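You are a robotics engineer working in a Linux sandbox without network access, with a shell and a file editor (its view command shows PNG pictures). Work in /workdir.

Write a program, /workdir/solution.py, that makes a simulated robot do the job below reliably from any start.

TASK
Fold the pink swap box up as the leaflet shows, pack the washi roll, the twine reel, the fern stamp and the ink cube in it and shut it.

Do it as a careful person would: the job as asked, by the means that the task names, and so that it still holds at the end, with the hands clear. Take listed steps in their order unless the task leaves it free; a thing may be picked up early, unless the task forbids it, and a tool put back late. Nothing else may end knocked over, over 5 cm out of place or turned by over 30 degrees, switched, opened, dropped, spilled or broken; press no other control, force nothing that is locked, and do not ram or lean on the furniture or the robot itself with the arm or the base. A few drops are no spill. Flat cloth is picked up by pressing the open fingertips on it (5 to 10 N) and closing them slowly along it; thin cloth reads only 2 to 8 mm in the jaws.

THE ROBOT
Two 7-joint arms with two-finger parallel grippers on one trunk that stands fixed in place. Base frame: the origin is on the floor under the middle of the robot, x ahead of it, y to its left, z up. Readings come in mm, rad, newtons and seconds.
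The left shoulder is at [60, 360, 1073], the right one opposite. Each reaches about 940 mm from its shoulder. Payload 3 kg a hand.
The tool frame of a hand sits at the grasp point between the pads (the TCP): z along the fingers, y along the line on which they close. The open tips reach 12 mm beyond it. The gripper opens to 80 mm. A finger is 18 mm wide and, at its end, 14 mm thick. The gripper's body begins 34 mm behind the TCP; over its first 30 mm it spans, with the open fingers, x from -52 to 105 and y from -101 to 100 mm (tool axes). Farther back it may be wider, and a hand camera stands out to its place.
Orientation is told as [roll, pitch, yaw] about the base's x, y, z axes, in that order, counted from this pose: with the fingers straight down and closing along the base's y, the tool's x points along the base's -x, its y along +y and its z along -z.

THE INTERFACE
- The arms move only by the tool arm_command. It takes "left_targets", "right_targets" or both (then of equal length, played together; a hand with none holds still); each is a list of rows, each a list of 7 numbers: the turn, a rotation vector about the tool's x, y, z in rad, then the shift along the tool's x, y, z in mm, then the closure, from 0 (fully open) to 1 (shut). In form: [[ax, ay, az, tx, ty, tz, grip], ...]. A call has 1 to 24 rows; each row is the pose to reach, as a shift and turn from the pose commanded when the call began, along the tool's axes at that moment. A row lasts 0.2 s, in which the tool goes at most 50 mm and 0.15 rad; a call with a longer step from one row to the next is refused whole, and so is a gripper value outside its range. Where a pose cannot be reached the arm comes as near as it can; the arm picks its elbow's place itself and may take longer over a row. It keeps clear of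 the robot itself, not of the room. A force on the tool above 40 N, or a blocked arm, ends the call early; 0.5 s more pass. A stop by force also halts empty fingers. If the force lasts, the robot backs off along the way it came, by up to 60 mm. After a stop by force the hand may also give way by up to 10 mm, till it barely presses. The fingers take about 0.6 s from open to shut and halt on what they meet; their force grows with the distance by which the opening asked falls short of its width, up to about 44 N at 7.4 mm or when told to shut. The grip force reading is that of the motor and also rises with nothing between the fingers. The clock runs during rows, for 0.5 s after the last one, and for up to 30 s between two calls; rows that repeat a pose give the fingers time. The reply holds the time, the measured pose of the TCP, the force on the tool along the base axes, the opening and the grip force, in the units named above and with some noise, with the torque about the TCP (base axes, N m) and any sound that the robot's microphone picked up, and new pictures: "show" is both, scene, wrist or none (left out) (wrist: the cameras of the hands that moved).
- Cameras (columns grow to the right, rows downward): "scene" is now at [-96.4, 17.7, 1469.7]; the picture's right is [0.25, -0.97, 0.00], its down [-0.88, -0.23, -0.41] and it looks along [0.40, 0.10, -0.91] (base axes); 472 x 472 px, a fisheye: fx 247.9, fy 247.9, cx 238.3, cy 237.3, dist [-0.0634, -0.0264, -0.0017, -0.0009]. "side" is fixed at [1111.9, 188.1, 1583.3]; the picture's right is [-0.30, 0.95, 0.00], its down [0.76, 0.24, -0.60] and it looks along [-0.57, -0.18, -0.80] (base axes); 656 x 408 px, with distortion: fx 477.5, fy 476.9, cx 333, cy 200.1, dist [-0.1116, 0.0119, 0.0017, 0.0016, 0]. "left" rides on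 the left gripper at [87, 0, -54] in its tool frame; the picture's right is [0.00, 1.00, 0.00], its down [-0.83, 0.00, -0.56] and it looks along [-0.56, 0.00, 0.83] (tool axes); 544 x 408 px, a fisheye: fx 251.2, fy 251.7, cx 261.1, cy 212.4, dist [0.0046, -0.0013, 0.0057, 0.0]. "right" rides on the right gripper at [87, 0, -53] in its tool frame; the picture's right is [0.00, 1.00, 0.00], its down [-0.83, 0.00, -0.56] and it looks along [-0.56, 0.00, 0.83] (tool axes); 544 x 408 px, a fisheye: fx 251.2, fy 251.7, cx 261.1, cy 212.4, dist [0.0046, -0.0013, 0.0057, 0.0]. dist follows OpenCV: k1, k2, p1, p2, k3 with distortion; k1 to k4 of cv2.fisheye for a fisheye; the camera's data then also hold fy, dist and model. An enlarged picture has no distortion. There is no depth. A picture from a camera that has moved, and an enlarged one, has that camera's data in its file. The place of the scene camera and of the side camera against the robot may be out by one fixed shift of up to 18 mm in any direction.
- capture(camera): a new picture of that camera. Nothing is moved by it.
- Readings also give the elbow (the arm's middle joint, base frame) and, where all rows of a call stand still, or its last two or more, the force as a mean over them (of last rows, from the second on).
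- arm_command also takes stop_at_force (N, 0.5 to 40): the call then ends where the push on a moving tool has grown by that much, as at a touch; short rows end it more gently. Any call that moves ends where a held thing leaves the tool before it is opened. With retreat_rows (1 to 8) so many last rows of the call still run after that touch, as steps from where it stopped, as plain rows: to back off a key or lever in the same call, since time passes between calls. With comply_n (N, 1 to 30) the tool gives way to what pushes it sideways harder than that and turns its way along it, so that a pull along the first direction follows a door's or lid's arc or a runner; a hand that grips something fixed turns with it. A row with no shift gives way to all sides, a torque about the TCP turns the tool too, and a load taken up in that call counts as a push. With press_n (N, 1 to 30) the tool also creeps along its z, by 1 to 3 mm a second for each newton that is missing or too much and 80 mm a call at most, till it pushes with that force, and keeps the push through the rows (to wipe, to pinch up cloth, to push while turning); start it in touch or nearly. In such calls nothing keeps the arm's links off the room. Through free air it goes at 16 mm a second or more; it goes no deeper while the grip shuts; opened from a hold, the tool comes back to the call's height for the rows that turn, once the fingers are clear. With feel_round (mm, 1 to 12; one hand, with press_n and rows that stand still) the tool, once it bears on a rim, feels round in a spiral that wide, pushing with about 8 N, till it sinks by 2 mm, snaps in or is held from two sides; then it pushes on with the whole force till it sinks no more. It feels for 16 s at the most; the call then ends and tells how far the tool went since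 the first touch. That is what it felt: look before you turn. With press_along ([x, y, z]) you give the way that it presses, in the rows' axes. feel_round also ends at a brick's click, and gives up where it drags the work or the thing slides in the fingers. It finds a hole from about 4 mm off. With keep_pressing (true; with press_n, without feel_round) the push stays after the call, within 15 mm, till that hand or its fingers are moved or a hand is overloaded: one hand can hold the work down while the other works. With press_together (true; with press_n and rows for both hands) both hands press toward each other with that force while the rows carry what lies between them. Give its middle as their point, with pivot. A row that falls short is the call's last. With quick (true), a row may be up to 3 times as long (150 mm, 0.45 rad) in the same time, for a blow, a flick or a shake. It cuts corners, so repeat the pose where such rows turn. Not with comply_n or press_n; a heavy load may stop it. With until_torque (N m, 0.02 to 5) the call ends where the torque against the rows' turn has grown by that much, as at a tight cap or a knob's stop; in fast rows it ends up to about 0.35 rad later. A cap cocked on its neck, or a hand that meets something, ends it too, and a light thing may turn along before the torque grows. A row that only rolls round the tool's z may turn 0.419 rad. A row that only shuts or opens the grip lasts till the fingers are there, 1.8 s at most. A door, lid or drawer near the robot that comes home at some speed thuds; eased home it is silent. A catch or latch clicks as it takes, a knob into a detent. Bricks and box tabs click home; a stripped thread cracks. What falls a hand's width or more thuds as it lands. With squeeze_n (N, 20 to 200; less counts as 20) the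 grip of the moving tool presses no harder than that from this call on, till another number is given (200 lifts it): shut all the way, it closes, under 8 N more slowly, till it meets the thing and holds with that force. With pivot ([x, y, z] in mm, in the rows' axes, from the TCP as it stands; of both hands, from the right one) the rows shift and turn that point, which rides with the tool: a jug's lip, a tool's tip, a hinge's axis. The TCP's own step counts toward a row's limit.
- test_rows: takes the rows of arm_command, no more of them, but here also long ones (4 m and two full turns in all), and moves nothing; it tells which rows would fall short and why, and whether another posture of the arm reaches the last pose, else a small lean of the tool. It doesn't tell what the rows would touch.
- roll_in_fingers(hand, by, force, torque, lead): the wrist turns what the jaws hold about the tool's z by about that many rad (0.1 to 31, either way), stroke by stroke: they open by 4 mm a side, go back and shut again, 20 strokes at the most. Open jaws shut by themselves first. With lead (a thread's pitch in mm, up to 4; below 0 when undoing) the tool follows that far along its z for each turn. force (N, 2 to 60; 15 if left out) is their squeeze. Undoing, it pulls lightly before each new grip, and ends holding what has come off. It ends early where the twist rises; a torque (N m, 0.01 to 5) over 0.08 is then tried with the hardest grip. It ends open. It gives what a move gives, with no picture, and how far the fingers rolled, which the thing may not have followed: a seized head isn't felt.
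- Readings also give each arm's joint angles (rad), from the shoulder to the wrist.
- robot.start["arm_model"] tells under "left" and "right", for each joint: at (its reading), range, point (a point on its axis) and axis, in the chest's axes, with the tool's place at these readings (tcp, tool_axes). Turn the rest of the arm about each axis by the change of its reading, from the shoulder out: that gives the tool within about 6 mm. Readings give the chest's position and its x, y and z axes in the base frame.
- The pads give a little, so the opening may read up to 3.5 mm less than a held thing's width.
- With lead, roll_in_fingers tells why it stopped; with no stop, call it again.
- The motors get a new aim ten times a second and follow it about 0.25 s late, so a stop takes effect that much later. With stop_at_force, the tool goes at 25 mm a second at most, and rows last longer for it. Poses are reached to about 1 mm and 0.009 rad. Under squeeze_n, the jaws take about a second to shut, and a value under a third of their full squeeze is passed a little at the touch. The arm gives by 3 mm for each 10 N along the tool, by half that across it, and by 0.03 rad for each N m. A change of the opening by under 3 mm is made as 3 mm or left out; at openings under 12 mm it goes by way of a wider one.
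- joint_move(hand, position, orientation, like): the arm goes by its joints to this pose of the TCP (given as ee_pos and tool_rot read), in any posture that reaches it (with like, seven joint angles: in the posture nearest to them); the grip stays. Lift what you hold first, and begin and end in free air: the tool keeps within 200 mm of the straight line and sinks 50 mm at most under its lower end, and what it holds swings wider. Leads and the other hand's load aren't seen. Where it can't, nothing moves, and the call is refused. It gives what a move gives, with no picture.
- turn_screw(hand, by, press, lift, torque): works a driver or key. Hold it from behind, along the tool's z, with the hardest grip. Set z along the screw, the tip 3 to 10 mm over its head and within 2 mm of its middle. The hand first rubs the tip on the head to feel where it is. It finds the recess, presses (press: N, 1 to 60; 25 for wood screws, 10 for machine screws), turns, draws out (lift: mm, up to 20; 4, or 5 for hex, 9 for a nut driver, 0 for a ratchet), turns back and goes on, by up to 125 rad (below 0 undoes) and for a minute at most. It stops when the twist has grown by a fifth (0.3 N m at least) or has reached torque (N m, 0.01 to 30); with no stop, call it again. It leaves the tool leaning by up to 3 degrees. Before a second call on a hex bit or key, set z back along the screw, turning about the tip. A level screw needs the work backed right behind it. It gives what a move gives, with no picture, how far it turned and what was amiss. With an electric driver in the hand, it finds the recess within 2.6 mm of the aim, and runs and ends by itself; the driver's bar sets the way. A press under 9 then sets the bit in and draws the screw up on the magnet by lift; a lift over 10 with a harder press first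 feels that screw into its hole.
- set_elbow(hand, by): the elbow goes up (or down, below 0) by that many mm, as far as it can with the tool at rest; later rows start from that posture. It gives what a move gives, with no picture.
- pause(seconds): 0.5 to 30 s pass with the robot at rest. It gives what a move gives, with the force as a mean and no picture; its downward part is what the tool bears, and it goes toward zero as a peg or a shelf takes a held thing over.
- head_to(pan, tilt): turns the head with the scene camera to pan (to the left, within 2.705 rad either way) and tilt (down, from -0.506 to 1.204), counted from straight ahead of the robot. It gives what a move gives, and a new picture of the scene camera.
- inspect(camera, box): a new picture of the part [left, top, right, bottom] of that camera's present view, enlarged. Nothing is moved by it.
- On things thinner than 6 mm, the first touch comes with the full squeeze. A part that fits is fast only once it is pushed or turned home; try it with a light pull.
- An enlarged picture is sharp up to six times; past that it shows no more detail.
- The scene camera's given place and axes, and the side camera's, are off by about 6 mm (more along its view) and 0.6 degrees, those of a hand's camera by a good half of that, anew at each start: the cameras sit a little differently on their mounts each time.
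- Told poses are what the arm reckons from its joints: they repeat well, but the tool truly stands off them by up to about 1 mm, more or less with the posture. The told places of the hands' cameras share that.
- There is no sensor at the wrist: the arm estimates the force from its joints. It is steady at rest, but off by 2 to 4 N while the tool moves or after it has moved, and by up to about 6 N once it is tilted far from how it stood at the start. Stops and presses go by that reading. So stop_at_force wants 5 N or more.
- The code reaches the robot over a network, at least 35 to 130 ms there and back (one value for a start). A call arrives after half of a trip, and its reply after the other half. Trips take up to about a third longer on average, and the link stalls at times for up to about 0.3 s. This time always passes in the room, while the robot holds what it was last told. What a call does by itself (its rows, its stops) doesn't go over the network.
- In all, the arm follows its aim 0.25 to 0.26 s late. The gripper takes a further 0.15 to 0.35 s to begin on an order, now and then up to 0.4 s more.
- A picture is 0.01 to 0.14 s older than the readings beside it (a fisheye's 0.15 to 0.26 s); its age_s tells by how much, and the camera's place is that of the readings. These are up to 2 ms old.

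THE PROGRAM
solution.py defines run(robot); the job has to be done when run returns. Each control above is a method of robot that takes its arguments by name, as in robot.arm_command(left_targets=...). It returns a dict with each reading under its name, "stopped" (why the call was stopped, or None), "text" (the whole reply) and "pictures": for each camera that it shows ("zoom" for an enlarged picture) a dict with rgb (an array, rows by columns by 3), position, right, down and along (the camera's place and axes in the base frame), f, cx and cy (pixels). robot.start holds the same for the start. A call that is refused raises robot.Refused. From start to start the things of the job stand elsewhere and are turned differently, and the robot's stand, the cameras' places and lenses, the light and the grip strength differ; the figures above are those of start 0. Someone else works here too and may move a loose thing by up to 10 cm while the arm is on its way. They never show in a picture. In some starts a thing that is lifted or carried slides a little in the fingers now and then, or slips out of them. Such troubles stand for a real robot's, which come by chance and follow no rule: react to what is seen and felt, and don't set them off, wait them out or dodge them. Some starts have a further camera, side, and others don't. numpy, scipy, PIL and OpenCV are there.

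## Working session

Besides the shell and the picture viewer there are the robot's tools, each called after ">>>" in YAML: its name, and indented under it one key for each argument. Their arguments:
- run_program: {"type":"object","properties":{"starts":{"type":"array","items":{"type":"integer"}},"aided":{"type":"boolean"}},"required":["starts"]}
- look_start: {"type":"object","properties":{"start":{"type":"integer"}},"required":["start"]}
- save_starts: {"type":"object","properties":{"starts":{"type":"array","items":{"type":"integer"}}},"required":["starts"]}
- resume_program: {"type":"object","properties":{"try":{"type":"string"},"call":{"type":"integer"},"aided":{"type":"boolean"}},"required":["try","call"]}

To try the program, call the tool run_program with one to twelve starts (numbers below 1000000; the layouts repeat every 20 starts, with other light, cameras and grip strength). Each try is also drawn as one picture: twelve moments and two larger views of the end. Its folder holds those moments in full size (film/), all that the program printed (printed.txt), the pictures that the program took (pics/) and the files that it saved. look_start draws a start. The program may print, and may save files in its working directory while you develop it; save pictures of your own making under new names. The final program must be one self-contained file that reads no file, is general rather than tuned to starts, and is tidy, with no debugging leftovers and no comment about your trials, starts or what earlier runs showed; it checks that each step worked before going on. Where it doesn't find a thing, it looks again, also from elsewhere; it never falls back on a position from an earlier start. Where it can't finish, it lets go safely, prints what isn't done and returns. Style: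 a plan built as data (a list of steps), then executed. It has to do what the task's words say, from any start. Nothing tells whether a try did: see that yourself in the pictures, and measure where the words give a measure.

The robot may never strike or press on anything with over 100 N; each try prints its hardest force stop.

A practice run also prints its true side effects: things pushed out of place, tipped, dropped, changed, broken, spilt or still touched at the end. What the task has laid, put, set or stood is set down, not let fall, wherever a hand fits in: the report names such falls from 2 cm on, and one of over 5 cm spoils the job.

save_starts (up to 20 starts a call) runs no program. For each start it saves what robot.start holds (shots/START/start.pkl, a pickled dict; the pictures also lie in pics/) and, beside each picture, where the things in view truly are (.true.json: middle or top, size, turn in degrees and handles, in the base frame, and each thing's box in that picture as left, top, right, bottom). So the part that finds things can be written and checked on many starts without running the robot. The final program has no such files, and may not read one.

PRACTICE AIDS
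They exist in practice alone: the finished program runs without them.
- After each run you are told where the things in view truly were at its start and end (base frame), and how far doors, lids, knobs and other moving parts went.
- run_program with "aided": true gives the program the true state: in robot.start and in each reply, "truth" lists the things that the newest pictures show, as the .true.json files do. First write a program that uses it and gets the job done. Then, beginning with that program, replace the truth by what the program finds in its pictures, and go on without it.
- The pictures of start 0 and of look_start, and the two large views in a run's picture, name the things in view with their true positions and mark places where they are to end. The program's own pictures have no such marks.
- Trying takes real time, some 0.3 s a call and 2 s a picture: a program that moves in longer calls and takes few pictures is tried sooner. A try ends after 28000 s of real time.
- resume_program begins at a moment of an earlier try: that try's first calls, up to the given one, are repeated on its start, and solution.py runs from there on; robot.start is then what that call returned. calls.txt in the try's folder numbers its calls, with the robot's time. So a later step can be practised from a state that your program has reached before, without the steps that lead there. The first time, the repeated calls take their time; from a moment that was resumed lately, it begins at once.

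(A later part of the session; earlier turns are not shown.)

```bash
cd /workdir; cat src/5_job.py src/6_plan.py
```

```text
# ---------------------------------------------------------------------------------------------- the job

CRUISE = 150                                # fingertips this high over the table clear the open box
SHORTEST_REACH = 480                        # nearer than this the left wrist cannot turn to the box


class Station(NamedTuple):
    """Where the box's middle should stand for a part of the work."""
    x: float                                # what suits the arms best
    y: float
    depth: tuple                            # least and greatest distance from the table's edge
    room: float                             # least distance from the tray


STATIONS = {
    'blank': Station(0, 170, (40, 40), 205),
    'ears': Station(SHORTEST_REACH, 170, (40, 122), 205),
    'lid': Station(0, 60, (42, 42), 105),
    'wing': Station(520, 60, (42, 82), 98),
    'goods': Station(520, 60, (82, 130), 98),
    'shutting': Station(520, 148, (82, 130), 170),
}


class Job:
    """What is known of the scene, and moves that are given in the box frame."""

    def __init__(self, robot):
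        self.arms = Arms(robot)
        self.sight = Sight(robot, self.arms)
        self.attempt = 0
        self.untouched = False              # whether the hands have left the box alone since the last look
        self.holder = 'left'                # the hand that last pinned the card
        self.seated = False                 # whether the rolled wall has been pressed down firmly
        self.placed = set()                 # the goods that have been set down in the box

    @property
    def angle(self):
        return self.sight.angles

    def pose(self, point, axes, by=TIP, width=None, place=None):
        """The pose that puts the tool's point `by` at a point of the box frame."""
        x, y, yaw = self.sight.place if place is None else place
        frame = turn(z=yaw)
        return Pose(vec(x, y, self.sight.table) + frame @ (vec(*point) - axes @ by), frame @ axes, width)

    def go(self, hand, point, axes, by=TIP, width=None, **options):
        return self.arms.go(hand, self.pose(point, axes, by, width), **options)

    def fly(self, hand, point, axes, by=TIP, width=None, height=CRUISE):
        self.arms.fly(hand, self.pose(point, axes, by, width), self.sight.table + height)

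    def rise(self, hand, height=CRUISE):
        self.arms.rise(hand, self.sight.table + height)

    def before_touching(self):
        if self.untouched:
            self.sight.check_box_stayed()
        self.untouched = False

    def press(self, hand, point, axes, newtons, width, by=TIP, keep=True, doubt=6):
        """Comes down on the card at a point, whose height is known within doubt, and pins it there."""
        point = vec(*point)
        self.fly(hand, point + 55 * UP, axes, by, width)
        self.before_touching()
        self.go(hand, point + doubt * UP, axes, by, step=15)
        self.go(hand, point - doubt * UP, axes, by, step=2, stop_at_force=6)
        self.arms.bear(hand, newtons, keep)
        self.holder = hand
        off = self.arms.measured(hand).position[2] - self.pose(point, axes, by).position[2]
        if abs(off) > doubt or self.arms.force(hand)[2] < newtons / 3:
            raise Trouble('the card is not where the hand was to hold it')

    def pin_end(self, hand, newtons):
        """Pins the wall that still lies flat at this hand's end of the floor, leaning away from the other hand."""
        sy = 1 if hand == 'left' else -1
        self.press(hand, (12, 103 * sy, 6), attitude(-90 * sy, 0, 25 * sy), newtons, 60)

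    def stand_back(self, height=CRUISE + 10):
        """Takes the hands to where their cameras see the whole box, one from each end."""
        inward = max(0.0, SHORTEST_REACH - self.sight.place[0])
        posts = {'left': self.pose((inward, 240, height), attitude(-90), width=FULL_OPENING),
                 'right': self.pose((0, -180, height), attitude(90), width=FULL_OPENING)}
        for hand in HANDS:
            self.rise(hand)
        for hand in sorted(HANDS, key=lambda h: np.linalg.norm(self.arms.aim[h].position - posts[OTHER[h]].position)):
            self.arms.fly(hand, posts[hand], self.sight.table + CRUISE)
        for hand in HANDS:
            self.arms.swing_elbow(hand)

    def look(self, loose, expected):
        """Finds the box anew, and the angles of the creases that may have moved."""
        for height in (CRUISE + 10, CRUISE + 60, CRUISE + 110):
            try:
                self.stand_back(height)
            except Trouble as trouble:
                print(f'Trouble in standing back: {trouble}')
                self.let_go()
                continue
            if self.sight.find_box(loose, expected):
                self.untouched = True
                return
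        raise Trouble('the box is not to be seen')

    def let_go(self):
        """Sets down what is carried and frees both hands, the one that pins the card last."""
        for hand in (OTHER[self.holder], self.holder):
            try:
                self.arms.settle(hand)
                if hand == 'right' and self.arms.carrying:
                    self.arms.carrying = False
                    above = self.arms.aim[hand].tip[2] - self.sight.table
                    self.arms.go(hand, self.arms.aim[hand].raised(3 - above), stop_at_force=6)
                if 4 < self.arms.opening(hand) < 50:
                    self.arms.jaws(hand, self.arms.opening(hand) + 10, squeeze_n=200)
                self.rise(hand)
            except Trouble as trouble:
                print(f'The {hand} hand could not rise: {trouble}')
                self.arms.swing_elbow(hand, slack=np.inf)

    def station(self, name):
        """Where on the table the box has to stand for a part of the work, as x, y and yaw."""
        station = STATIONS[name]
        y = max(station.y, self.sight.tray_end + station.room)
        edge = self.sight.edge_at(y)
        return vec(np.clip(station.x, edge + station.depth[0], edge + station.depth[1]), y, self.sight.edge_yaw)

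    def knows_table(self):
        return self.sight.edge_point is not None

    def knows_goods(self):
        return self.sight.tray_end is not None

    def stands_at(self, name, slack=1.0):
        """Whether the box is near enough to a station; slack widens what is allowed."""
        return bool(np.all(abs(self.sight.place - self.station(name)) < slack * vec(5, 14, 2.5)))

    def within_reach(self, name):
        return self.sight.place[0] > min(self.station(name)[0], SHORTEST_REACH) - 15 and self.stands_at(name, 4)

    def strip_depth(self):
        """How far from the table's edge the middle of the front strip's end lies."""
        x, y, _ = self.pose((0, -170, 0), FINGERS_DOWN).position
        return x - self.sight.edge_at(y)

    def overhangs(self, name):
        return self.angle['front wall'] > 20 or 28 < self.strip_depth() < 49 and self.stands_at(name, 2)

    def strip_is_creased(self):
        return self.angle['wall top'] + self.angle['inner wall'] > 28

    def tabs_are_home(self):
        return self.seated and self.arms.clicks > 0

    def back_is_creased(self):
        return self.angle['back wall'] + self.angle['lid'] > 6

    def holds(self, item):
        off = self.sight.in_box_frame(self.sight.spots[item.name].foot) - item.slot
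        return item.name in self.placed and bool(np.linalg.norm(off) < 9)


def survey(job):
    """Finds the blank and the table, trues the cameras on the blank and feels the table's height."""
    sight, arms = job.sight, job.arms
    sight.spot_blank()
    middle = vec(np.clip(sight.place[0], 520, 590), np.clip(sight.place[1], 60, 170), 0)
    views = []
    for hand, point, axes in (('right', (-60, -300, 200), attitude(45)),
                              ('left', (0, 60, 200), attitude(0)),
                              ('left', (60, 80, 200), attitude(180)),
                              ('left', (30, 240, 180), attitude(-90)),
                              ('right', (0, -100, 200), attitude(0)),
                              ('right', (0, -60, 200), attitude(180, -15, 0)),
                              ('right', (30, -180, 180), attitude(90))):
        arms.fly(hand, job.pose(point, axes, width=FULL_OPENING, place=middle), sight.table + 180)
        views.append(sight.view(hand))
    views.append(sight.view('scene'))
    sight.calibrate(views)
    job.untouched = True
    job.fly('right', (0, -260, CRUISE), attitude(90))
    job.press('left', (10, 20, CARD), attitude(0), 10, FULL_OPENING, keep=False, doubt=25)
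    sight.table = arms.measured('left').tip[2] - CARD - 0.3
    sight.calibrate(views, table_is_felt=True)
    sight.edge_point, sight.edge_yaw = find_edge(views[:-1], sight.table, sight.place)
    job.stand_back()


def search_for(job, items):
    """Looks down on the table from one place after another until all these goods have been seen."""
    sight, missing = job.sight, {item.name for item in items}
    places = [sight.spots[name].foot[:2] for name in missing if name in sight.spots][:1]
    places += [(sight.edge_at(y) + depth, y) for y, depth in
               ((-170, 120), (-40, 120), (-300, 120), (80, 100), (-170, 190), (-420, 120))]
    for least, (x, y) in product((GOOD_MATCH, FAIR_MATCH), places):
        job.arms.fly('right', Pose(vec(x, y - 20, sight.table + 170), attitude(90), FULL_OPENING),
                     sight.table + CRUISE)
        wanted = [item for item in items if item.name in missing]
        missing -= sight.find_goods(sight.view('right'), wanted, (x, y), 128, least)
        if not missing:
            return
    raise Trouble('not to be seen: ' + ', '.join(sorted(missing)))


def find_tray(job):
    """Finds the goods; their square tells how far the tray reaches toward the box."""
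    search_for(job, ITEMS)
    y = np.array([spot.foot[1] for spot in job.sight.spots.values()])
    job.sight.tray_end = y.mean() + np.clip((y.max() - y.mean()) / GOODS_HALF, 1, 1.42) * TRAY_HALF


def drag_blank(job, station):
    """Slides the blank under the open fingertips of both hands, or of the left where the right is too far."""
    arms, before = job.arms, job.sight.place.copy()
    way = job.station(station) - before
    if way[0] < -60:
        way[0] += 15                        # a long way toward the table's edge ends short of it
    way *= 1.12                             # the card lags behind the fingers
    holds = {'left': ((10, 150, CARD), attitude(0), FULL_OPENING), 'right': ((12, -102, CARD), attitude(90), 60)}
    if not all(reaches('right', job.pose(*holds['right'][:2], place=place)) for place in (before, before + way)):
        holds, way[2] = {'left': ((10, 20, CARD), attitude(0), FULL_OPENING)}, 0
    for hand, (point, axes, width) in holds.items():
        job.press(hand, point, axes, 10, width, keep=False)
    shares = np.linspace(0, 1, 5)[1:]
    arms.move({hand: [arms.aim[hand].turned(turn(z=way[2] * share), vec(*before[:2], 0)).shifted(*way[:2] * share)
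                      for share in shares] for hand in holds}, step=6, swing=1.7)
    job.sight.shift_box(before + way / 1.12)


def grip_front_wall(job):
    job.fly('right', (0, FRONT_MIDDLE, 70), attitude(180), width=30)
    job.before_touching()
    if not job.go('right', (0, FRONT_MIDDLE, 24), attitude(180), stop_at_force=10):
        raise Trouble('the fingers did not pass the front wall')
    job.arms.jaws('right', 0, squeeze_n=30)
    if not 6 < job.arms.opening('right') < 14:
        raise Trouble('the front wall is not in the jaws')


def free_front_wall(job):
    job.seated = False                      # handling lifts the inner wall a little
    job.arms.jaws('right', 28, squeeze_n=200)
    job.rise('right')


def move_box(job, station):
    """Slides the box by its front wall."""
    goal = job.station(station)
    grip_front_wall(job)
    job.arms.go('right', job.pose((0, FRONT_MIDDLE, 24), attitude(180), place=goal), step=15, swing=3, dwell=1)
    job.sight.shift_box(goal)
    free_front_wall(job)


def against(hinge, outward, angle, reach, axes):
    """Where the shut fingers' tip stands while they bear on a flap's outside, reach from its crease."""
    outward = vec(*outward, 0)
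    normal = outward * sin(angle) - UP * cos(angle)
    inward = -normal @ axes
    corner = np.tanh(inward / 0.1) * (FINGER_WIDTH / 2 - 1, FINGER_THICKNESS - 1, 0) - UP + inward
    along = np.cross(outward, UP)
    offset = axes @ corner
    offset -= offset @ along * along
    return vec(*hinge) + reach * (outward * cos(angle) + UP * sin(angle)) + normal * CARD / 2 - offset


class Flap(NamedTuple):
    """A flat flap that one hand folds over with its shut fingers while the other pins the card."""
    hand: str
    hinge: tuple                            # the point of the crease where the fingers work
    outward: tuple
    width: float
    attitudes: tuple                        # of the hand, at the start and with the flap laid over
    fold_to: float                          # past its goal, since card springs back
    seconds: float
    holder: tuple                           # point, attitude and opening of the other hand
    rock: float = 0.0                       # tilt over the table's edge that lifts it; 0 where it overhangs


LID_HOLDER = ((-23, 193, 7), (42, -22.3, -20.1), 76)
FLAPS = {
    'far side': Flap('left', (FLOOR_X, 62), (1, 0), SIDE_WIDTH, ((0, 25, 0), (0, 25, 0)), 156, 12,
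                     ((-25, -56, 6), (90, 0, -20), 76), rock=10),
    'near side': Flap('right', (-FLOOR_X, -56), (-1, 0), SIDE_WIDTH, ((180, -30, 0), (180, -30, 0)), 156, 12,
                      ((30, 37, 5), (-180, 18, 0), 68)),
    'far wing': Flap('left', (LID_X, 235), (1, 0), WING_WIDTH, ((-14, 25, 10), (-14, 25, 10)), 112, 0.5,
                     LID_HOLDER, rock=10),
    'tuck': Flap('left', (43, 268), (0, 1), TUCK_WIDTH, ((-100, 0, 23), (-100, 0, 23)), 172, 12,
                 LID_HOLDER, rock=13),
    'near wing': Flap('right', (-LID_X, 184), (-1, 0), WING_WIDTH, ((153, -28, -8), (152, -44, -8)), 117, 0.5,
                      ((16, 195, 6), (-158, 22.3, 9), 76)),
}


def fold_flap(job, name):
    """Gets the fingers under a flap, folds it past its goal and holds it there for a while."""
    flap, arms = FLAPS[name], job.arms
    hand, holder = flap.hand, OTHER[flap.hand]
    hinge, outward, start = (*flap.hinge, CARD / 2), vec(*flap.outward, 0), attitude(*flap.attitudes[0])

    def on_flap(angle):
        first, last = np.array(flap.attitudes)
        axes = attitude(*first + (last - first) * np.interp(angle, (60, 150), (0, 1)))
        reach = flap.width * np.interp(angle, (0, 60, 130), (0.86, 0.79, 0.74))
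        return job.pose(against(hinge, flap.outward, angle, reach, axes), axes)

    under = against(hinge, flap.outward, 0, flap.width - 5, start)
    lowest = abs(start[2, :2]) @ (FINGER_WIDTH / 2, FINGER_THICKNESS)
    under[2] = lowest + 1.5 if flap.rock else under[2] - 16
    outside = under + 17 * outward
    point, lean, width = flap.holder
< truncated lines 312-550 >
....arms.aim['right'].tip[2], above.tip[2]))
        view = sight.view('right')
        if not sight.find_goods(view, [item], foot, 0) and not sight.find_goods(view, [item], foot, 128):
            search_for(job, [item])
        elif np.linalg.norm((sight.spots[item.name].foot - foot)[:2]) < 8:
            return
    raise Trouble(f'the {item.name} does not stay in its place')


def carry(job, item, goal):
    """Takes the held item over a pose, no higher than what lies below asks for, so that a slip does little harm."""
    sight = job.sight
    first, last = (vec(*pose.position[:2], pose.yaw) for pose in (job.arms.aim['right'], goal))
    stops = np.linspace(first, last, int(np.linalg.norm((last - first)[:2]) / 20) + 2)
    to_wall = abs((abs(sight.in_box_frame(stops)) - (FLOOR_X, FLOOR_Y)).max(axis=1))
    below = sight.table + np.where(to_wall < SWEEP, RIM, TRAY_RIM)
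    for name, other in sight.spots.items():
        if name != item.name:
            near = distance_to(other.shape, other.yaw, stops[:, :2] - other.foot[:2]) < SWEEP
            below[near] = np.maximum(below[near], other.foot[2] + other.shape.height)
    heights = maximum_filter1d(below, 3) + CLEARANCE + GRIP_HEIGHT + TIP[2]
    job.arms.go('right', *(Pose(vec(x, y, z), attitude(yaw)) for (x, y, yaw), z in zip(stops, heights)),
                step=25, dwell=1)
    job.arms.settle('right')


def set_down(job, item, pose):
    """Carries the held item to a pose, lowers it until it stands and lets go of it there."""
    arms = job.arms
    carry(job, item, pose)
    job.before_touching()
    arms.go('right', pose.raised(-6), stop_at_force=6)
    if arms.measured('right').position[2] > pose.position[2] + 14:
        raise Trouble(f'the {item.name} met something on its way down')
    arms.carrying = False
    arms.jaws('right', arms.opening('right') + 7)
    arms.go('right', pose.raised(HOVER - GRIP_HEIGHT), step=15, squeeze_n=200)


def pick_up(job, item):
    """Closes the jaws on an item that lies below the hand. Returns the hand's pose."""
    arms, spot, (yaw, play) = job.arms, job.sight.spots[item.name], grasp_yaw(job, item)
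    hold = Pose(spot.foot + (GRIP_HEIGHT + TIP[2]) * UP, attitude(yaw))
    arms.go('right', hold.raised(HOVER - GRIP_HEIGHT)._replace(width=spot.shape.width + play), dwell=3)
    if not arms.go('right', hold, stop_at_force=8):
        raise Trouble(f'the fingers met something beside the {item.name}')
    arms.jaws('right', 0, squeeze_n=20)
    if not -5 < arms.opening('right') - spot.shape.width < 8:
        raise Trouble(f'the {item.name} is not in the jaws')
    arms.carrying = True
    job.placed.discard(item.name)
    return hold


def pack(job, item):
    """Takes an item from where it stands and sets it down in its corner of the box."""
    arms, sight = job.arms, job.sight
    if job.attempt:
        sight.fallen.add(item.name)
    hover_over(job, item)
    hold, spot = pick_up(job, item), sight.spots[item.name]
    slot_yaw = wrap(item.slot_yaw, hold.yaw if item.period else 100, 180)
    try:
        set_down(job, item, job.pose((*item.slot, CARD + GRIP_HEIGHT), attitude(slot_yaw)))
    except Trouble as trouble:
        job.untouched = False
        if 'left the tool' in str(trouble):
            sight.spots[item.name] = spot._replace(foot=vec(*arms.measured('right').position[:2], spot.foot[2]))
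            sight.fallen.add(item.name)
            arms.carrying = False
            job.let_go()
            search_for(job, [item])
        else:
            set_down(job, item, hold)
        raise
    foot = vec(*arms.measured('right').position[:2], sight.table + FOOT)
    sight.spots[item.name] = spot._replace(foot=foot)
    job.placed.add(item.name)
    arms.jaws('right', FULL_OPENING)
    if not sight.find_goods(sight.view('right'), [item], foot, 0):
        search_for(job, [item])


def on_lid(lid, reach, off):
    """The y and z of a point reach from the lid's crease and off its outside, with the back wall up."""
    return vec(FLOOR_Y - reach * sin(lid) + off * cos(lid), CARD / 2 + WALL + reach * cos(lid) + off * sin(lid))


RIDGE_X = 19.0                              # where a left finger leads the lid, so that the other meets the far wing


def push_lid_over(job):
    """Pushes the lid up and over from behind with one left finger while the right hand pins the front wall."""
    one_finger, x = (0, -(FULL_OPENING + FINGER_THICKNESS) / 2, 12), RIDGE_X - FINGER_THICKNESS / 2
    back, lid, low = job.angle['back wall'], job.angle['lid'], attitude(-90, 0, 25)
    end = FLOOR_Y + WALL * cos(back) + LID_LENGTH * cos(back + lid)
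    lying = back + lid < 35
    if lying:
        job.fly('left', (x, end + 40, 60), low, one_finger, FULL_OPENING)
    job.press('right', (0, FRONT_MIDDLE - 1, RIM), attitude(90, 0, -30), 15, 56, by=(8, 0, 12))
    if lying:
        job.go('left', (x, end + 40, 7), low, one_finger)
        job.go('left', (x, end + 6, 7), low, one_finger, step=10)
    way = [(a, 0, np.interp(a, (5, 50), (139, 130))) for a in (5, *span(10, 90, 10))]
    way += [(90, 10, 130), (90, 20, 132), (90, 30, 134), (90, 38, 136)]
    job.arms.go('left', *(behind_lid(job, *w, x, one_finger) for w in way if w[0] + w[1] > back + lid - 30),
                step=12, dwell=2)


def guide_wings_in(job):
    """Brings the lid over, squeezes both wings inward and lowers them between the sides."""
    arms, near = job.arms, attitude(33, -30, -10)

    def astride(lid, width, roll=30, lean=5):
        """One left finger holds the lid's ridge down; the other crosses the far wing's front edge."""
        point = on_lid(lid, LID_LENGTH, 0) + (-1, 1.6)
        return job.pose((RIDGE_X, *point), attitude(-93, roll, lean), (0, -width / 2, 12), width)

    def beside(lid, out):
        """The right fingers stand outside the near wing."""
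        corner = (*np.sign(near[0, :2]) * (FINGER_WIDTH / 2, FINGER_THICKNESS), 12)
        return job.pose((-out, *on_lid(lid, 122, -17)), near, corner, 0)

    def release(lid):
        arms.move({'left': [astride(lid, 74, 27)], 'right': [beside(lid, 92)]}, step=5, dwell=2)
        job.go('right', (-120, -130, CRUISE), attitude(50, -10, -10))

    def give_up(lid, reason):
        """Lets the lid rise along its arc, so that it does not kick the box away."""
        release(lid)
        arms.go('left', *(astride(a, 74, np.interp(a, (20, 40), (0, 27)), np.interp(a, (0, 40), (30, 5)))
                          for a in span(lid, -10, 5)), step=6)
        job.go('left', (40, 170, 240), attitude(-90, 0, 20), width=FULL_OPENING)
        job.go('left', (40, 270, 200), attitude(-90))
        raise Trouble(reason)

    push_lid_over(job)
    arms.go('left', astride(41, 80, 0, 38), astride(41, 80, 0, 15), astride(41, 80, 24), step=6, dwell=1)
    job.rise('right', 62)
    job.go('right', (0, -120, 70), attitude(90, 0, -30))
    job.go('right', (-110, -110, 110), attitude(52, -20, -15), width=0)
    arms.go('right', beside(41, 115), dwell=1)
    arms.settle('right')
    arms.go('right', beside(41, 92), dwell=2)
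    slack = arms.force('left') - arms.force('right')
    for width, roll, out in ((70, 27, 79), (55.5, 30, 65)):
        arms.move({'left': [astride(41, width, roll)], 'right': [beside(41, out)]}, step=3, dwell=3)
    if job.attempt == 0 and (arms.force('left') - arms.force('right') - slack)[0] < 3:
        give_up(41, 'the box slipped out from between the fingers')
    free = arms.force('left')[2]
    for angles in ((44, 47), (50, 53), (56, 59, 62)):
        arms.move({'left': [astride(a, 55.5) for a in angles], 'right': [beside(a, 65) for a in angles]},
                  step=4, dwell=2)
        if arms.force('left')[2] > free + 9:
            give_up(angles[-1], 'the wings have caught on the sides')
    release(62)
    job.rise('left')


def shut_lid(job):
    """Lowers the lid with the left hand while the right one leads the tuck in behind the front wall."""
    arms, guide, corner = job.arms, attitude(90, 0, -38), (-FINGER_WIDTH / 2, 0, 12)

    def cupping(lid):
        """One finger stands behind the back wall, the other lies on the lid."""
        behind = vec(FLOOR_Y + CARD / 2 + 0.5, 33)
        points = np.array([on_lid(lid, reach, CARD / 2) for reach in span(30, 100, 0.1)])
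        y, z = behind - points[np.argmin(abs(np.linalg.norm(points - behind, axis=1) - FULL_OPENING))]
        return job.pose((0, *behind), attitude(0, 0, np.degrees(np.arctan2(-z, y))),
                        (0, FULL_OPENING / 2, 12), FULL_OPENING)

    def leading(lid):
        reach, slope = np.interp(lid, (68, 80), (18, 8)), 90 + lid + 98
        point = on_lid(lid, LID_LENGTH, 0) + reach * vec(cos(slope), sin(slope))
        return job.pose((0, *point + CARD / 2 * vec(sin(slope), -cos(slope))), guide, corner)

    now = job.angle['lid']
    first = cupping(now - 4)
    behind = turn(z=job.sight.place[2]) @ (0, 12, 0)
    if now < 80:
        job.fly('right', (0, -115, 70), guide, corner, width=0)
    arms.fly('left', first._replace(position=first.position + 2 * behind + 50 * UP), job.sight.table + CRUISE)
    job.before_touching()
    arms.go('left', first._replace(position=first.position + behind), first, step=8)
    if now < 80:
        now = max(now, 68)
        arms.go('left', cupping(now), step=5, dwell=1)
        job.go('right', (0, -100, 66), guide, corner)
        arms.go('right', leading(now), step=4, dwell=2)
        angles = span(now, 81, 3)[1:]
        arms.move({'left': [cupping(a) for a in angles], 'right': [leading(a) for a in angles]}, step=2, dwell=2)
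        arms.go('right', job.pose((0, -100, 75), guide, corner), job.pose((0, -150, 110), guide, corner))
    for lid in (85, 90, 94):
        arms.go('left', cupping(lid), step=3, dwell=2)
        if arms.force('left')[2] > 18:
            break
    last = arms.aim['left']
    arms.go('left', last._replace(position=last.position + behind / 2 + 8 * UP), step=5)


# ---------------------------------------------------------------------------------------------- the plan

@dataclass(frozen=True)
class Step:
    """A piece of the work: it is tried until the look that follows it shows that it is done."""
    name: str
    act: Callable
    arguments: tuple = ()
    goal: dict = field(default_factory=dict)        # crease: its lowest, usual and highest angle when done
    check: Callable = lambda job, *arguments: True  # what else has to hold
    also_moves: tuple = ()                          # further creases that the step may bend
    needs: Optional['Step'] = None                  # what is seen to before each try
    tries: int = 3
    then_look: bool = True

    def is_done(self, job):
        return (all(low <= job.angle[crease] <= high for crease, (low, _, high) in self.goal.items())
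                and self.check(job, *self.arguments))


SIDES = ('far side', 'near side')
FAR_EARS, NEAR_EARS = ('far front ear', 'far back ear'), ('near front ear', 'near back ear')
FRONT_EARS, BACK_EARS = zip(FAR_EARS, NEAR_EARS)
WINGS = ('far wing', 'near wing')
LID = ('back wall', 'lid')
UPRIGHT, TURNED_IN = (74, 85, 120), (40, 55, 110)


def blank_at(station, slack=1.0):
    return Step('slide the blank into place', drag_blank, (station,), check=partial(Job.stands_at, slack=slack),
                tries=7)


def box_at(station, slack=1.0):
    return Step('slide the box into place', move_box, (station,), check=partial(Job.stands_at, slack=slack),
                also_moves=LID)


EARS_IN_REACH = Step('bring the back ears within reach', drag_blank, ('ears',), check=Job.within_reach, tries=5)
STRIP_OVER_EDGE = Step("bring the front over the table's edge", drag_blank, ('blank',), check=Job.overhangs, tries=7)

PLAN = [
    Step('find the blank and the table', survey, check=Job.knows_table, then_look=False),
    Step('find the goods', find_tray, check=Job.knows_goods, tries=2),
    Step('fold the far side up', fold_flap, ('far side',), {'far side': UPRIGHT},
         also_moves=FAR_EARS, needs=blank_at('blank')),
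    Step('fold the near side up', fold_flap, ('near side',), {'near side': UPRIGHT},
         also_moves=NEAR_EARS, needs=blank_at('blank', 3)),
    Step('fold the front ears in', fold_ears, ('front',), dict.fromkeys(FRONT_EARS, UPRIGHT),
         also_moves=SIDES, needs=blank_at('blank', 4)),
    Step('fold the back ears in', fold_ears, ('back',), dict.fromkeys(BACK_EARS, UPRIGHT),
         also_moves=SIDES, needs=EARS_IN_REACH),
    Step('square the sides', square_sides, (), dict.fromkeys(SIDES, (78, 85, 100)), needs=EARS_IN_REACH),
    Step('raise the front wall', raise_front_wall, (), {'front wall': (30, 49, 100), 'wall top': (-10, 42, 120)},
         check=Job.strip_is_creased, also_moves=('inner wall',), needs=STRIP_OVER_EDGE),
    Step('roll the front wall over', lock_front_wall, (), {'front wall': (78, 89, 105)}, also_moves=SIDES, tries=4),
    Step('press its tabs home', seat_front_wall, check=Job.tabs_are_home),
    Step('raise the back wall', raise_back_wall, check=Job.back_is_creased, also_moves=LID, needs=box_at('lid')),
    Step('fold the far wing in', fold_flap, ('far wing',), {'far wing': TURNED_IN},
         also_moves=LID, needs=box_at('lid')),
    Step('fold the tuck in', fold_flap, ('tuck',), {'tuck': (76, 96, 135)}, also_moves=LID, needs=box_at('lid', 1.5)),
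    Step('fold the near wing in', fold_flap, ('near wing',), {'near wing': TURNED_IN},
         also_moves=('tuck',) + LID, needs=box_at('wing', 1.5)),
    *(Step(f'pack the {item.name}', pack, (item,), check=Job.holds, needs=box_at('goods', 1.5), tries=6)
      for item in ITEMS),
    box_at('shutting'),
    Step('press the front wall level again', seat_front_wall, check=Job.tabs_are_home),
    Step('bring the lid over, wings inside', guide_wings_in, (),
         {'back wall': (78, 90, 100), 'lid': (50, 61, 100), **dict.fromkeys(WINGS, (72, 87, 135))}),
    Step('shut the lid, tuck inside', shut_lid, (), {'lid': (86, 91, 100), 'back wall': (84, 90, 96)}),
]


def carry_out(job, step):
    """Tries a step until it is done. Returns whether it is."""
    for attempt in range(step.tries):
        if step.is_done(job) or step.needs and not carry_out(job, step.needs):
            break
        job.attempt = attempt
        try:
            step.act(job, *step.arguments)
        except Trouble as trouble:
            print(f'Trouble in "{step.name}": {trouble}')
            job.let_go()
        if step.then_look:
            job.look((*step.goal, *step.also_moves), {crease: usual for crease, (_, usual, _) in step.goal.items()})
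    return step.is_done(job)


def run(robot):
    job, remaining = Job(robot), list(PLAN)
    try:
        while remaining and carry_out(job, remaining[0]):
            remaining.pop(0)
    except (Trouble, robot.Refused) as trouble:
        print(f'Cannot go on: {trouble}')
        job.let_go()
    if remaining:
        print('Not done: ' + '; '.join(step.name for step in remaining))
    else:
        print('The box is folded, packed and shut.')
```

```bash
cd /workdir; sed -n 305,560p src/5_job.py
```

```text
        return job.pose(against(hinge, flap.outward, angle, reach, axes), axes)

    under = against(hinge, flap.outward, 0, flap.width - 5, start)
    lowest = abs(start[2, :2]) @ (FINGER_WIDTH / 2, FINGER_THICKNESS)
    under[2] = lowest + 1.5 if flap.rock else under[2] - 16
    outside = under + 17 * outward
    point, lean, width = flap.holder
    aside = (*outside[:2], CRUISE), start   # where the hand waits, clear of the other arm
    if hand == 'right':
        aside = (outside[0] - 20, -130, 90), attitude(flap.attitudes[0][0], -10, 0)
    job.fly(hand, *aside, width=0)
    job.press(holder, point, attitude(*lean), 10 if flap.rock else 22, width, keep=not flap.rock)
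    job.go(hand, outside + 45 * UP, start)
    job.go(hand, outside, start, step=20)
    if flap.rock:
        level, y = arms.aim[holder], arms.aim[holder].position[1]
        tilt = turn(*turn(z=job.sight.edge_yaw) @ (0, -flap.rock, 0))
        arms.go(holder, level.turned(tilt, vec(job.sight.edge_at(y), y, job.sight.table)), swing=2.3, dwell=2)
    job.go(hand, under, start, step=10)
    if flap.rock:
        arms.go(holder, level, swing=1.7, dwell=2)
        arms.bear(holder, 22)
    top = flap.fold_to + 6 * job.attempt
    arms.go(hand, *map(on_flap, span(30 if flap.rock else 0, top, 10)), step=6, dwell=2)
    arms.pause(flap.seconds + 5 * job.attempt)
    arms.go(hand, *map(on_flap, span(top, 0.35 * top, 20)), step=15)
    job.go(hand, outside + 45 * UP, start, step=20)
    job.go(hand, *aside)


def fold_ears(job, end):
    """Swings the two ears of one end inward with the inside of an open finger."""
    sy, hand = (-1, 'right') if end == 'front' else (1, 'left')
    width, axes = 40, attitude(-90 * sy)

    def on_ear(sx, angle):
        reach = np.interp(angle, (0, 60, 90, 90.1, 150), (43, 39, 43, 30, 32))
        x, y = vec(80, EAR_Y) + reach * vec(-sin(angle), cos(angle)) + CARD / 2 * vec(cos(angle), sin(angle))
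        pad = x - (FINGER_THICKNESS if angle > 90 else 0)
        return vec(sx * (pad - width / 2), sy * (y + FINGER_WIDTH / 2), 6)

    job.pin_end(OTHER[hand], 20)
    for side, sx in (('far', 1), ('near', -1)):
        if job.angle[f'{side} {end} ear'] > 76:
            continue
        start = on_ear(sx, min(job.angle[f'{side} {end} ear'], 0)) + (sx * 14, 0, 0)
        job.fly(hand, start + 60 * UP, axes, width=width, height=66)
        job.go(hand, start, axes, step=25)
        angles = (*span(0, 120, 15), 130, 140 + 4 * job.attempt)
        job.arms.go(hand, *(job.pose(on_ear(sx, a), axes) for a in angles), step=8, dwell=1)
        job.arms.pause(6 + 5 * job.attempt)
        job.arms.go(hand, *(job.pose(on_ear(sx, a), axes) for a in (130, 110, 95, 80)))
        job.rise(hand, 66)


def square_sides(job):
    """Nudges the sides upright again after their ears have pulled them outward."""
    width, axes = 50, attitude(-90)
    job.pin_end('right', 15)
    for sx in (-1, 1):
        away, home = sx * (98 - width / 2), sx * (FLOOR_X + 0.4 - job.attempt * 2 - width / 2)
        job.fly('left', (away, 45, 22), axes, width=width, height=66)
        job.go('left', (home, 45, 22), axes, step=6, dwell=2)
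        job.go('left', (away - sx * 8, 45, 22), axes, step=6)


def on_strip(roll, reach, wall=90.0):
    """The y and z of a point on the outside of the inner wall, and its normal, while it is rolled over."""
    lean = wall - 90
    top = vec(-FLOOR_Y - 43 * cos(wall), CARD / 2 + 43 * sin(wall))
    normal = vec(-cos(lean + roll), sin(lean + roll))
    point = (top + WALL_TOP * vec(sin(lean + roll / 2), cos(lean + roll / 2))
             + reach * vec(sin(lean + roll), cos(lean + roll)))
    return point + normal * CARD / 2, normal


def raise_front_wall(job):
    """Lifts the front strip from beyond the table's edge, stands it up and creases its top inward."""
    axes, corner, arms = attitude(90, 0, -25), (-7, 0, 11), job.arms
    flat = job.angle['front wall'] < 20
    x = -job.strip_depth() - 22 if flat else -35

    def lifting(angle):
        edge = vec(-FLOOR_Y - 90 * cos(angle), CARD / 2 + 90 * sin(angle)) + 12 * vec(sin(25), -cos(25))
        return job.pose((np.interp(angle, (40, 75), (x, -35)), *edge), axes, corner)

    def rolling(roll, reach, wall=90):
        return job.pose((-35, *on_strip(roll, reach, wall)[0]), axes, corner)

    arms.swing_elbow('right', -0.35)        # keeps the forearm out of line with the leaning hand
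    job.fly('right', (x, -186, 60), axes, corner, width=0)
    job.press('left', (20, 44, 6), attitude(-90, 0, 22), 20, 60)
    if flat:
        job.go('right', (x, -184, -15), axes, corner, step=25)
        job.go('right', (x, -167, -15), axes, corner, step=10)
    arms.go('right', *map(lifting, span(0 if flat else 20, 60, 10)), rolling(0, 36, 75), rolling(0, 36), step=8)
    arms.go('right', *(rolling(r, np.interp(r, (30, 60, 90), (38, 34, 28))) for r in span(15, 90, 15)), step=6)
    arms.pause(5)
    arms.go('right', rolling(60, 34), job.pose((-35, -80, 85), axes, corner),
            job.pose((-35, -130, 100), axes, corner), step=10)


CURLED = {'front wall': 52, 'wall top': 54, 'inner wall': 60}       # the strip, rolled once and let go
LOCKED = {'front wall': 89, 'wall top': 87, 'inner wall': 92}
CLOSED_UP = 10.8                            # the rolled wall is thinner than this when its tabs are over the slots


def lock_front_wall(job):
    """Rolls the inner wall down between the jaws and pushes its tabs into their slots."""
    arms, outside = job.arms, -FLOOR_Y - CARD / 2

    def rolling(roll, outer, lean, reach=28, wall=90):
        """The inner finger leads the strip; the outer one stands at y = outer."""
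        point, normal = on_strip(roll, reach, wall)
        closing = vec(cos(lean), -sin(lean))
        if normal @ closing < 0:
            point = point - 12 * closing
        width = (point[0] - outer) / cos(lean)
        return job.pose((0, *point), attitude(180, 0, lean), (0, -width / 2, 12), width)

    stages = [(50, -175, -20, 30, 40), (55, -145, -20, 30, 60), (65, -120, -20, 30, 80), (75, -104, -20, 30, 88),
              (85, -84, -20), (90, outside, -20), (105, outside, -18), (120, outside, -15),
              (135, outside, -10, 31), (150, outside, -5, 34)]
    poses = [rolling(*stage) for stage in stages]
    if job.angle['wall top'] + job.angle['inner wall'] > 75:        # curled so far that the outer finger goes first
        poses[:6] = [job.pose((0, y, 20), attitude(180, 0, -30), (0, FULL_OPENING / 2, 12), FULL_OPENING)
                     for y in (-135, outside)]
    job.fly('right', (0, -160, 100), attitude(180, 0, -20), width=poses[0].width)
    job.pin_end('left', 15)
    arms.go('right', poses[0], step=10)
    for pair in zip(poses[::2], poses[1::2]):
        arms.go('right', *pair, step=4, swing=2.9, dwell=2)
    job.angle.update(CURLED)
    for width, z in ((21, 20), (18, 20.5), (15, 21), (12, 22), (8, 22)):
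        job.go('right', (0, outside + max(width, 9) / 2, z), attitude(180), width=width, step=2, dwell=3)
    if push_tabs_in(job):
        job.angle.update(LOCKED)
    arms.jaws('right', 40)
    job.rise('right', 70)
    job.go('right', (-20, -170, 100), attitude(150))


def push_tabs_in(job):
    """Works the gripped wall up and down until it closes up over its slots. Returns whether it has."""
    arms, clicks = job.arms, job.arms.clicks
    for _ in range(4):
        for z in (24, 26, 27):
            if arms.opening('right') > CLOSED_UP:
                job.go('right', (0, FRONT_MIDDLE, z), attitude(180), step=2, dwell=3)
        for z in span(19, 1, 2):
            job.go('right', (0, FRONT_MIDDLE, z), attitude(180), step=2, dwell=2)
            if arms.clicks >= clicks + 2 or arms.force('right')[2] > 28:
                break
        if arms.opening('right') < CLOSED_UP:
            arms.go('right', arms.measured('right'), step=3)
            return True
        job.go('right', (0, FRONT_MIDDLE, 21), attitude(180), step=3, dwell=2)
    return False


def seat_front_wall(job):
    """Presses on the top of the rolled wall until it is level and both tabs have clicked home."""
    arms, y, axes = job.arms, FRONT_MIDDLE + 8, attitude(180, 0, 9)     # tilted to bear on the inner edge
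    job.fly('right', (0, y, RIM + 20), axes, width=0)
    job.before_touching()
    job.go('right', (0, y, RIM + 4), axes, step=10, dwell=1)
    for z in span(RIM - 3, RIM - 19, 2):
        job.go('right', (0, y, z), axes, step=2, dwell=2)
        if arms.measured('right').tip[2] < job.sight.table + RIM - 6:
            raise Trouble('the fingers slid off the front wall')
        if arms.force('right')[2] > (23 if arms.clicks >= 2 else 31):
            job.seated = True
            job.angle.update(LOCKED)
            break
    job.go('right', (0, y, RIM + 20), axes, step=10, dwell=1)


def behind_lid(job, back, lid, reach, x=0.0, by=TIP):
    """The left hand's pose for pushing on the outside of the lid, with back wall and lid at these angles."""
    axes = attitude(-90, 0, np.interp(back, (0, 45), (25, 40)))
    hinge = (x, FLOOR_Y + WALL * cos(back), CARD / 2 + WALL * sin(back))
    return job.pose(against(hinge, (0, 1), back + lid, reach, axes), axes, by)


def raise_back_wall(job):
    """Stands the back wall up by the lid, then lays the lid back so that its flaps can be folded."""
    arms, start = job.arms, attitude(-90, 0, 25)
    job.fly('left', (0, 330, 60), start, width=0)
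    grip_front_wall(job)
    level = arms.aim['right']
    toe = job.pose((0, -FLOOR_Y - 1, 0), start, by=(0, 0, 0)).position
    arms.go('right', level.turned(turn(*turn(z=job.sight.place[2]) @ (8, 0, 0)), toe), swing=1.7, dwell=1)
    job.go('left', (0, 330, 7), start)
    job.go('left', (0, 299, 7), start, step=10)
    arms.go('right', level, swing=1.7, dwell=1)
    rising = [behind_lid(job, a, 0, np.interp(a, (0, 20, 50), (167, 165, 130))) for a in (5, *span(10, 90, 10))]
    rising += [behind_lid(job, 90, a, 130) for a in (10, 18, 25)]
    arms.go('left', *rising, step=14, dwell=2)
    arms.pause(4)
    arms.go('left', *rising[:3:-1], behind_lid(job, 32, 0, 130), job.pose((0, 330, 130), attitude(-90, 0, 40)), step=20)

    def inside(angle):
        point = (0, FLOOR_Y + 150 * cos(angle) - 12 * sin(angle), 6 + 150 * sin(angle))
        return job.pose(point, attitude(-90, 0, np.interp(angle, (0, 50), (10, 0))))

    job.go('left', (0, 310, 225), attitude(-90, 0, 6))
    job.go('left', (0, 150, 225), attitude(-90))
    arms.go('left', *map(inside, (62, 50, 40, 30, 20, 10, 0)), step=14, dwell=2)
    arms.go('left', *map(inside, (10, 20, 30, 40)), step=20)
    free_front_wall(job)


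GRIP_HEIGHT = 10                            # of the fingertips over an item's foot; just clears the tray's rim
HOVER = 58                                  # likewise, while the hand looks at the item
SWEEP = 40                                  # round the middle of a held item, with the fingers
CLEARANCE = 11                              # under a held item, which may slide down a little


def grasp_yaw(job, item):
    """The yaw of the hand, and the play of its jaws, that keep the fingers clearest of the other goods and walls."""
    sight, spot = job.sight, job.sight.spots[item.name]

    def clearance(yaw, play):
        inner = (spot.shape.width + play) / 2
        points = spot.foot[:2] + np.array([(x, side * y) for x in (-9, 0, 9) for side in (-1, 1)
                                           for y in (inner, inner + FINGER_THICKNESS)]) @ turn(z=yaw)[:2, :2].T
        local = abs(sight.in_box_frame(points) - (0, 1))
        gaps = [np.maximum((71 - local).min(axis=1), (local - 83).max(axis=1)).min()]
        gaps += [distance_to(other.shape, other.yaw, points - other.foot[:2]).min()
                 for other in sight.spots.values() if other is not spot]
        return min(*gaps, play / 2) if spot.foot[2] < sight.table + RIM - GRIP_HEIGHT else play / 2

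    period = spot.shape.period or 15
    yaws = wrap(spot.yaw, 90, period) + np.arange(-90, 91, 15)
    options = [(yaw, play) for yaw in yaws if abs(wrap(yaw - spot.yaw, 0, period)) < 1 and 0 <= yaw <= 180
               for play in (16, 10, 6)]
    return max(options, key=lambda option: clearance(*option) - abs(option[0] - 90) / 100)


def hover_over(job, item):
    """Brings the open right hand over an item, and looks until the item is seen right below it."""
    sight = job.sight
    for _ in range(4):
        foot, (yaw, _) = sight.spots[item.name].foot, grasp_yaw(job, item)
        above = Pose(foot + (HOVER + TIP[2]) * UP, attitude(yaw), FULL_OPENING)
        job.arms.fly('right', above, max(job.arms.aim['right'].tip[2], above.tip[2]))
        view = sight.view('right')
        if not sight.find_goods(view, [item], foot, 0) and not sight.find_goods(view, [item], foot, 128):
            search_for(job, [item])
        elif np.linalg.norm((sight.spots[item.name].foot - foot)[:2]) < 8:
            return
    raise Trouble(f'the {item.name} does not stay in its place')


def carry(job, item, goal):
    """Takes the held item over a pose, no higher than what lies below asks for, so that a slip does little harm."""
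```

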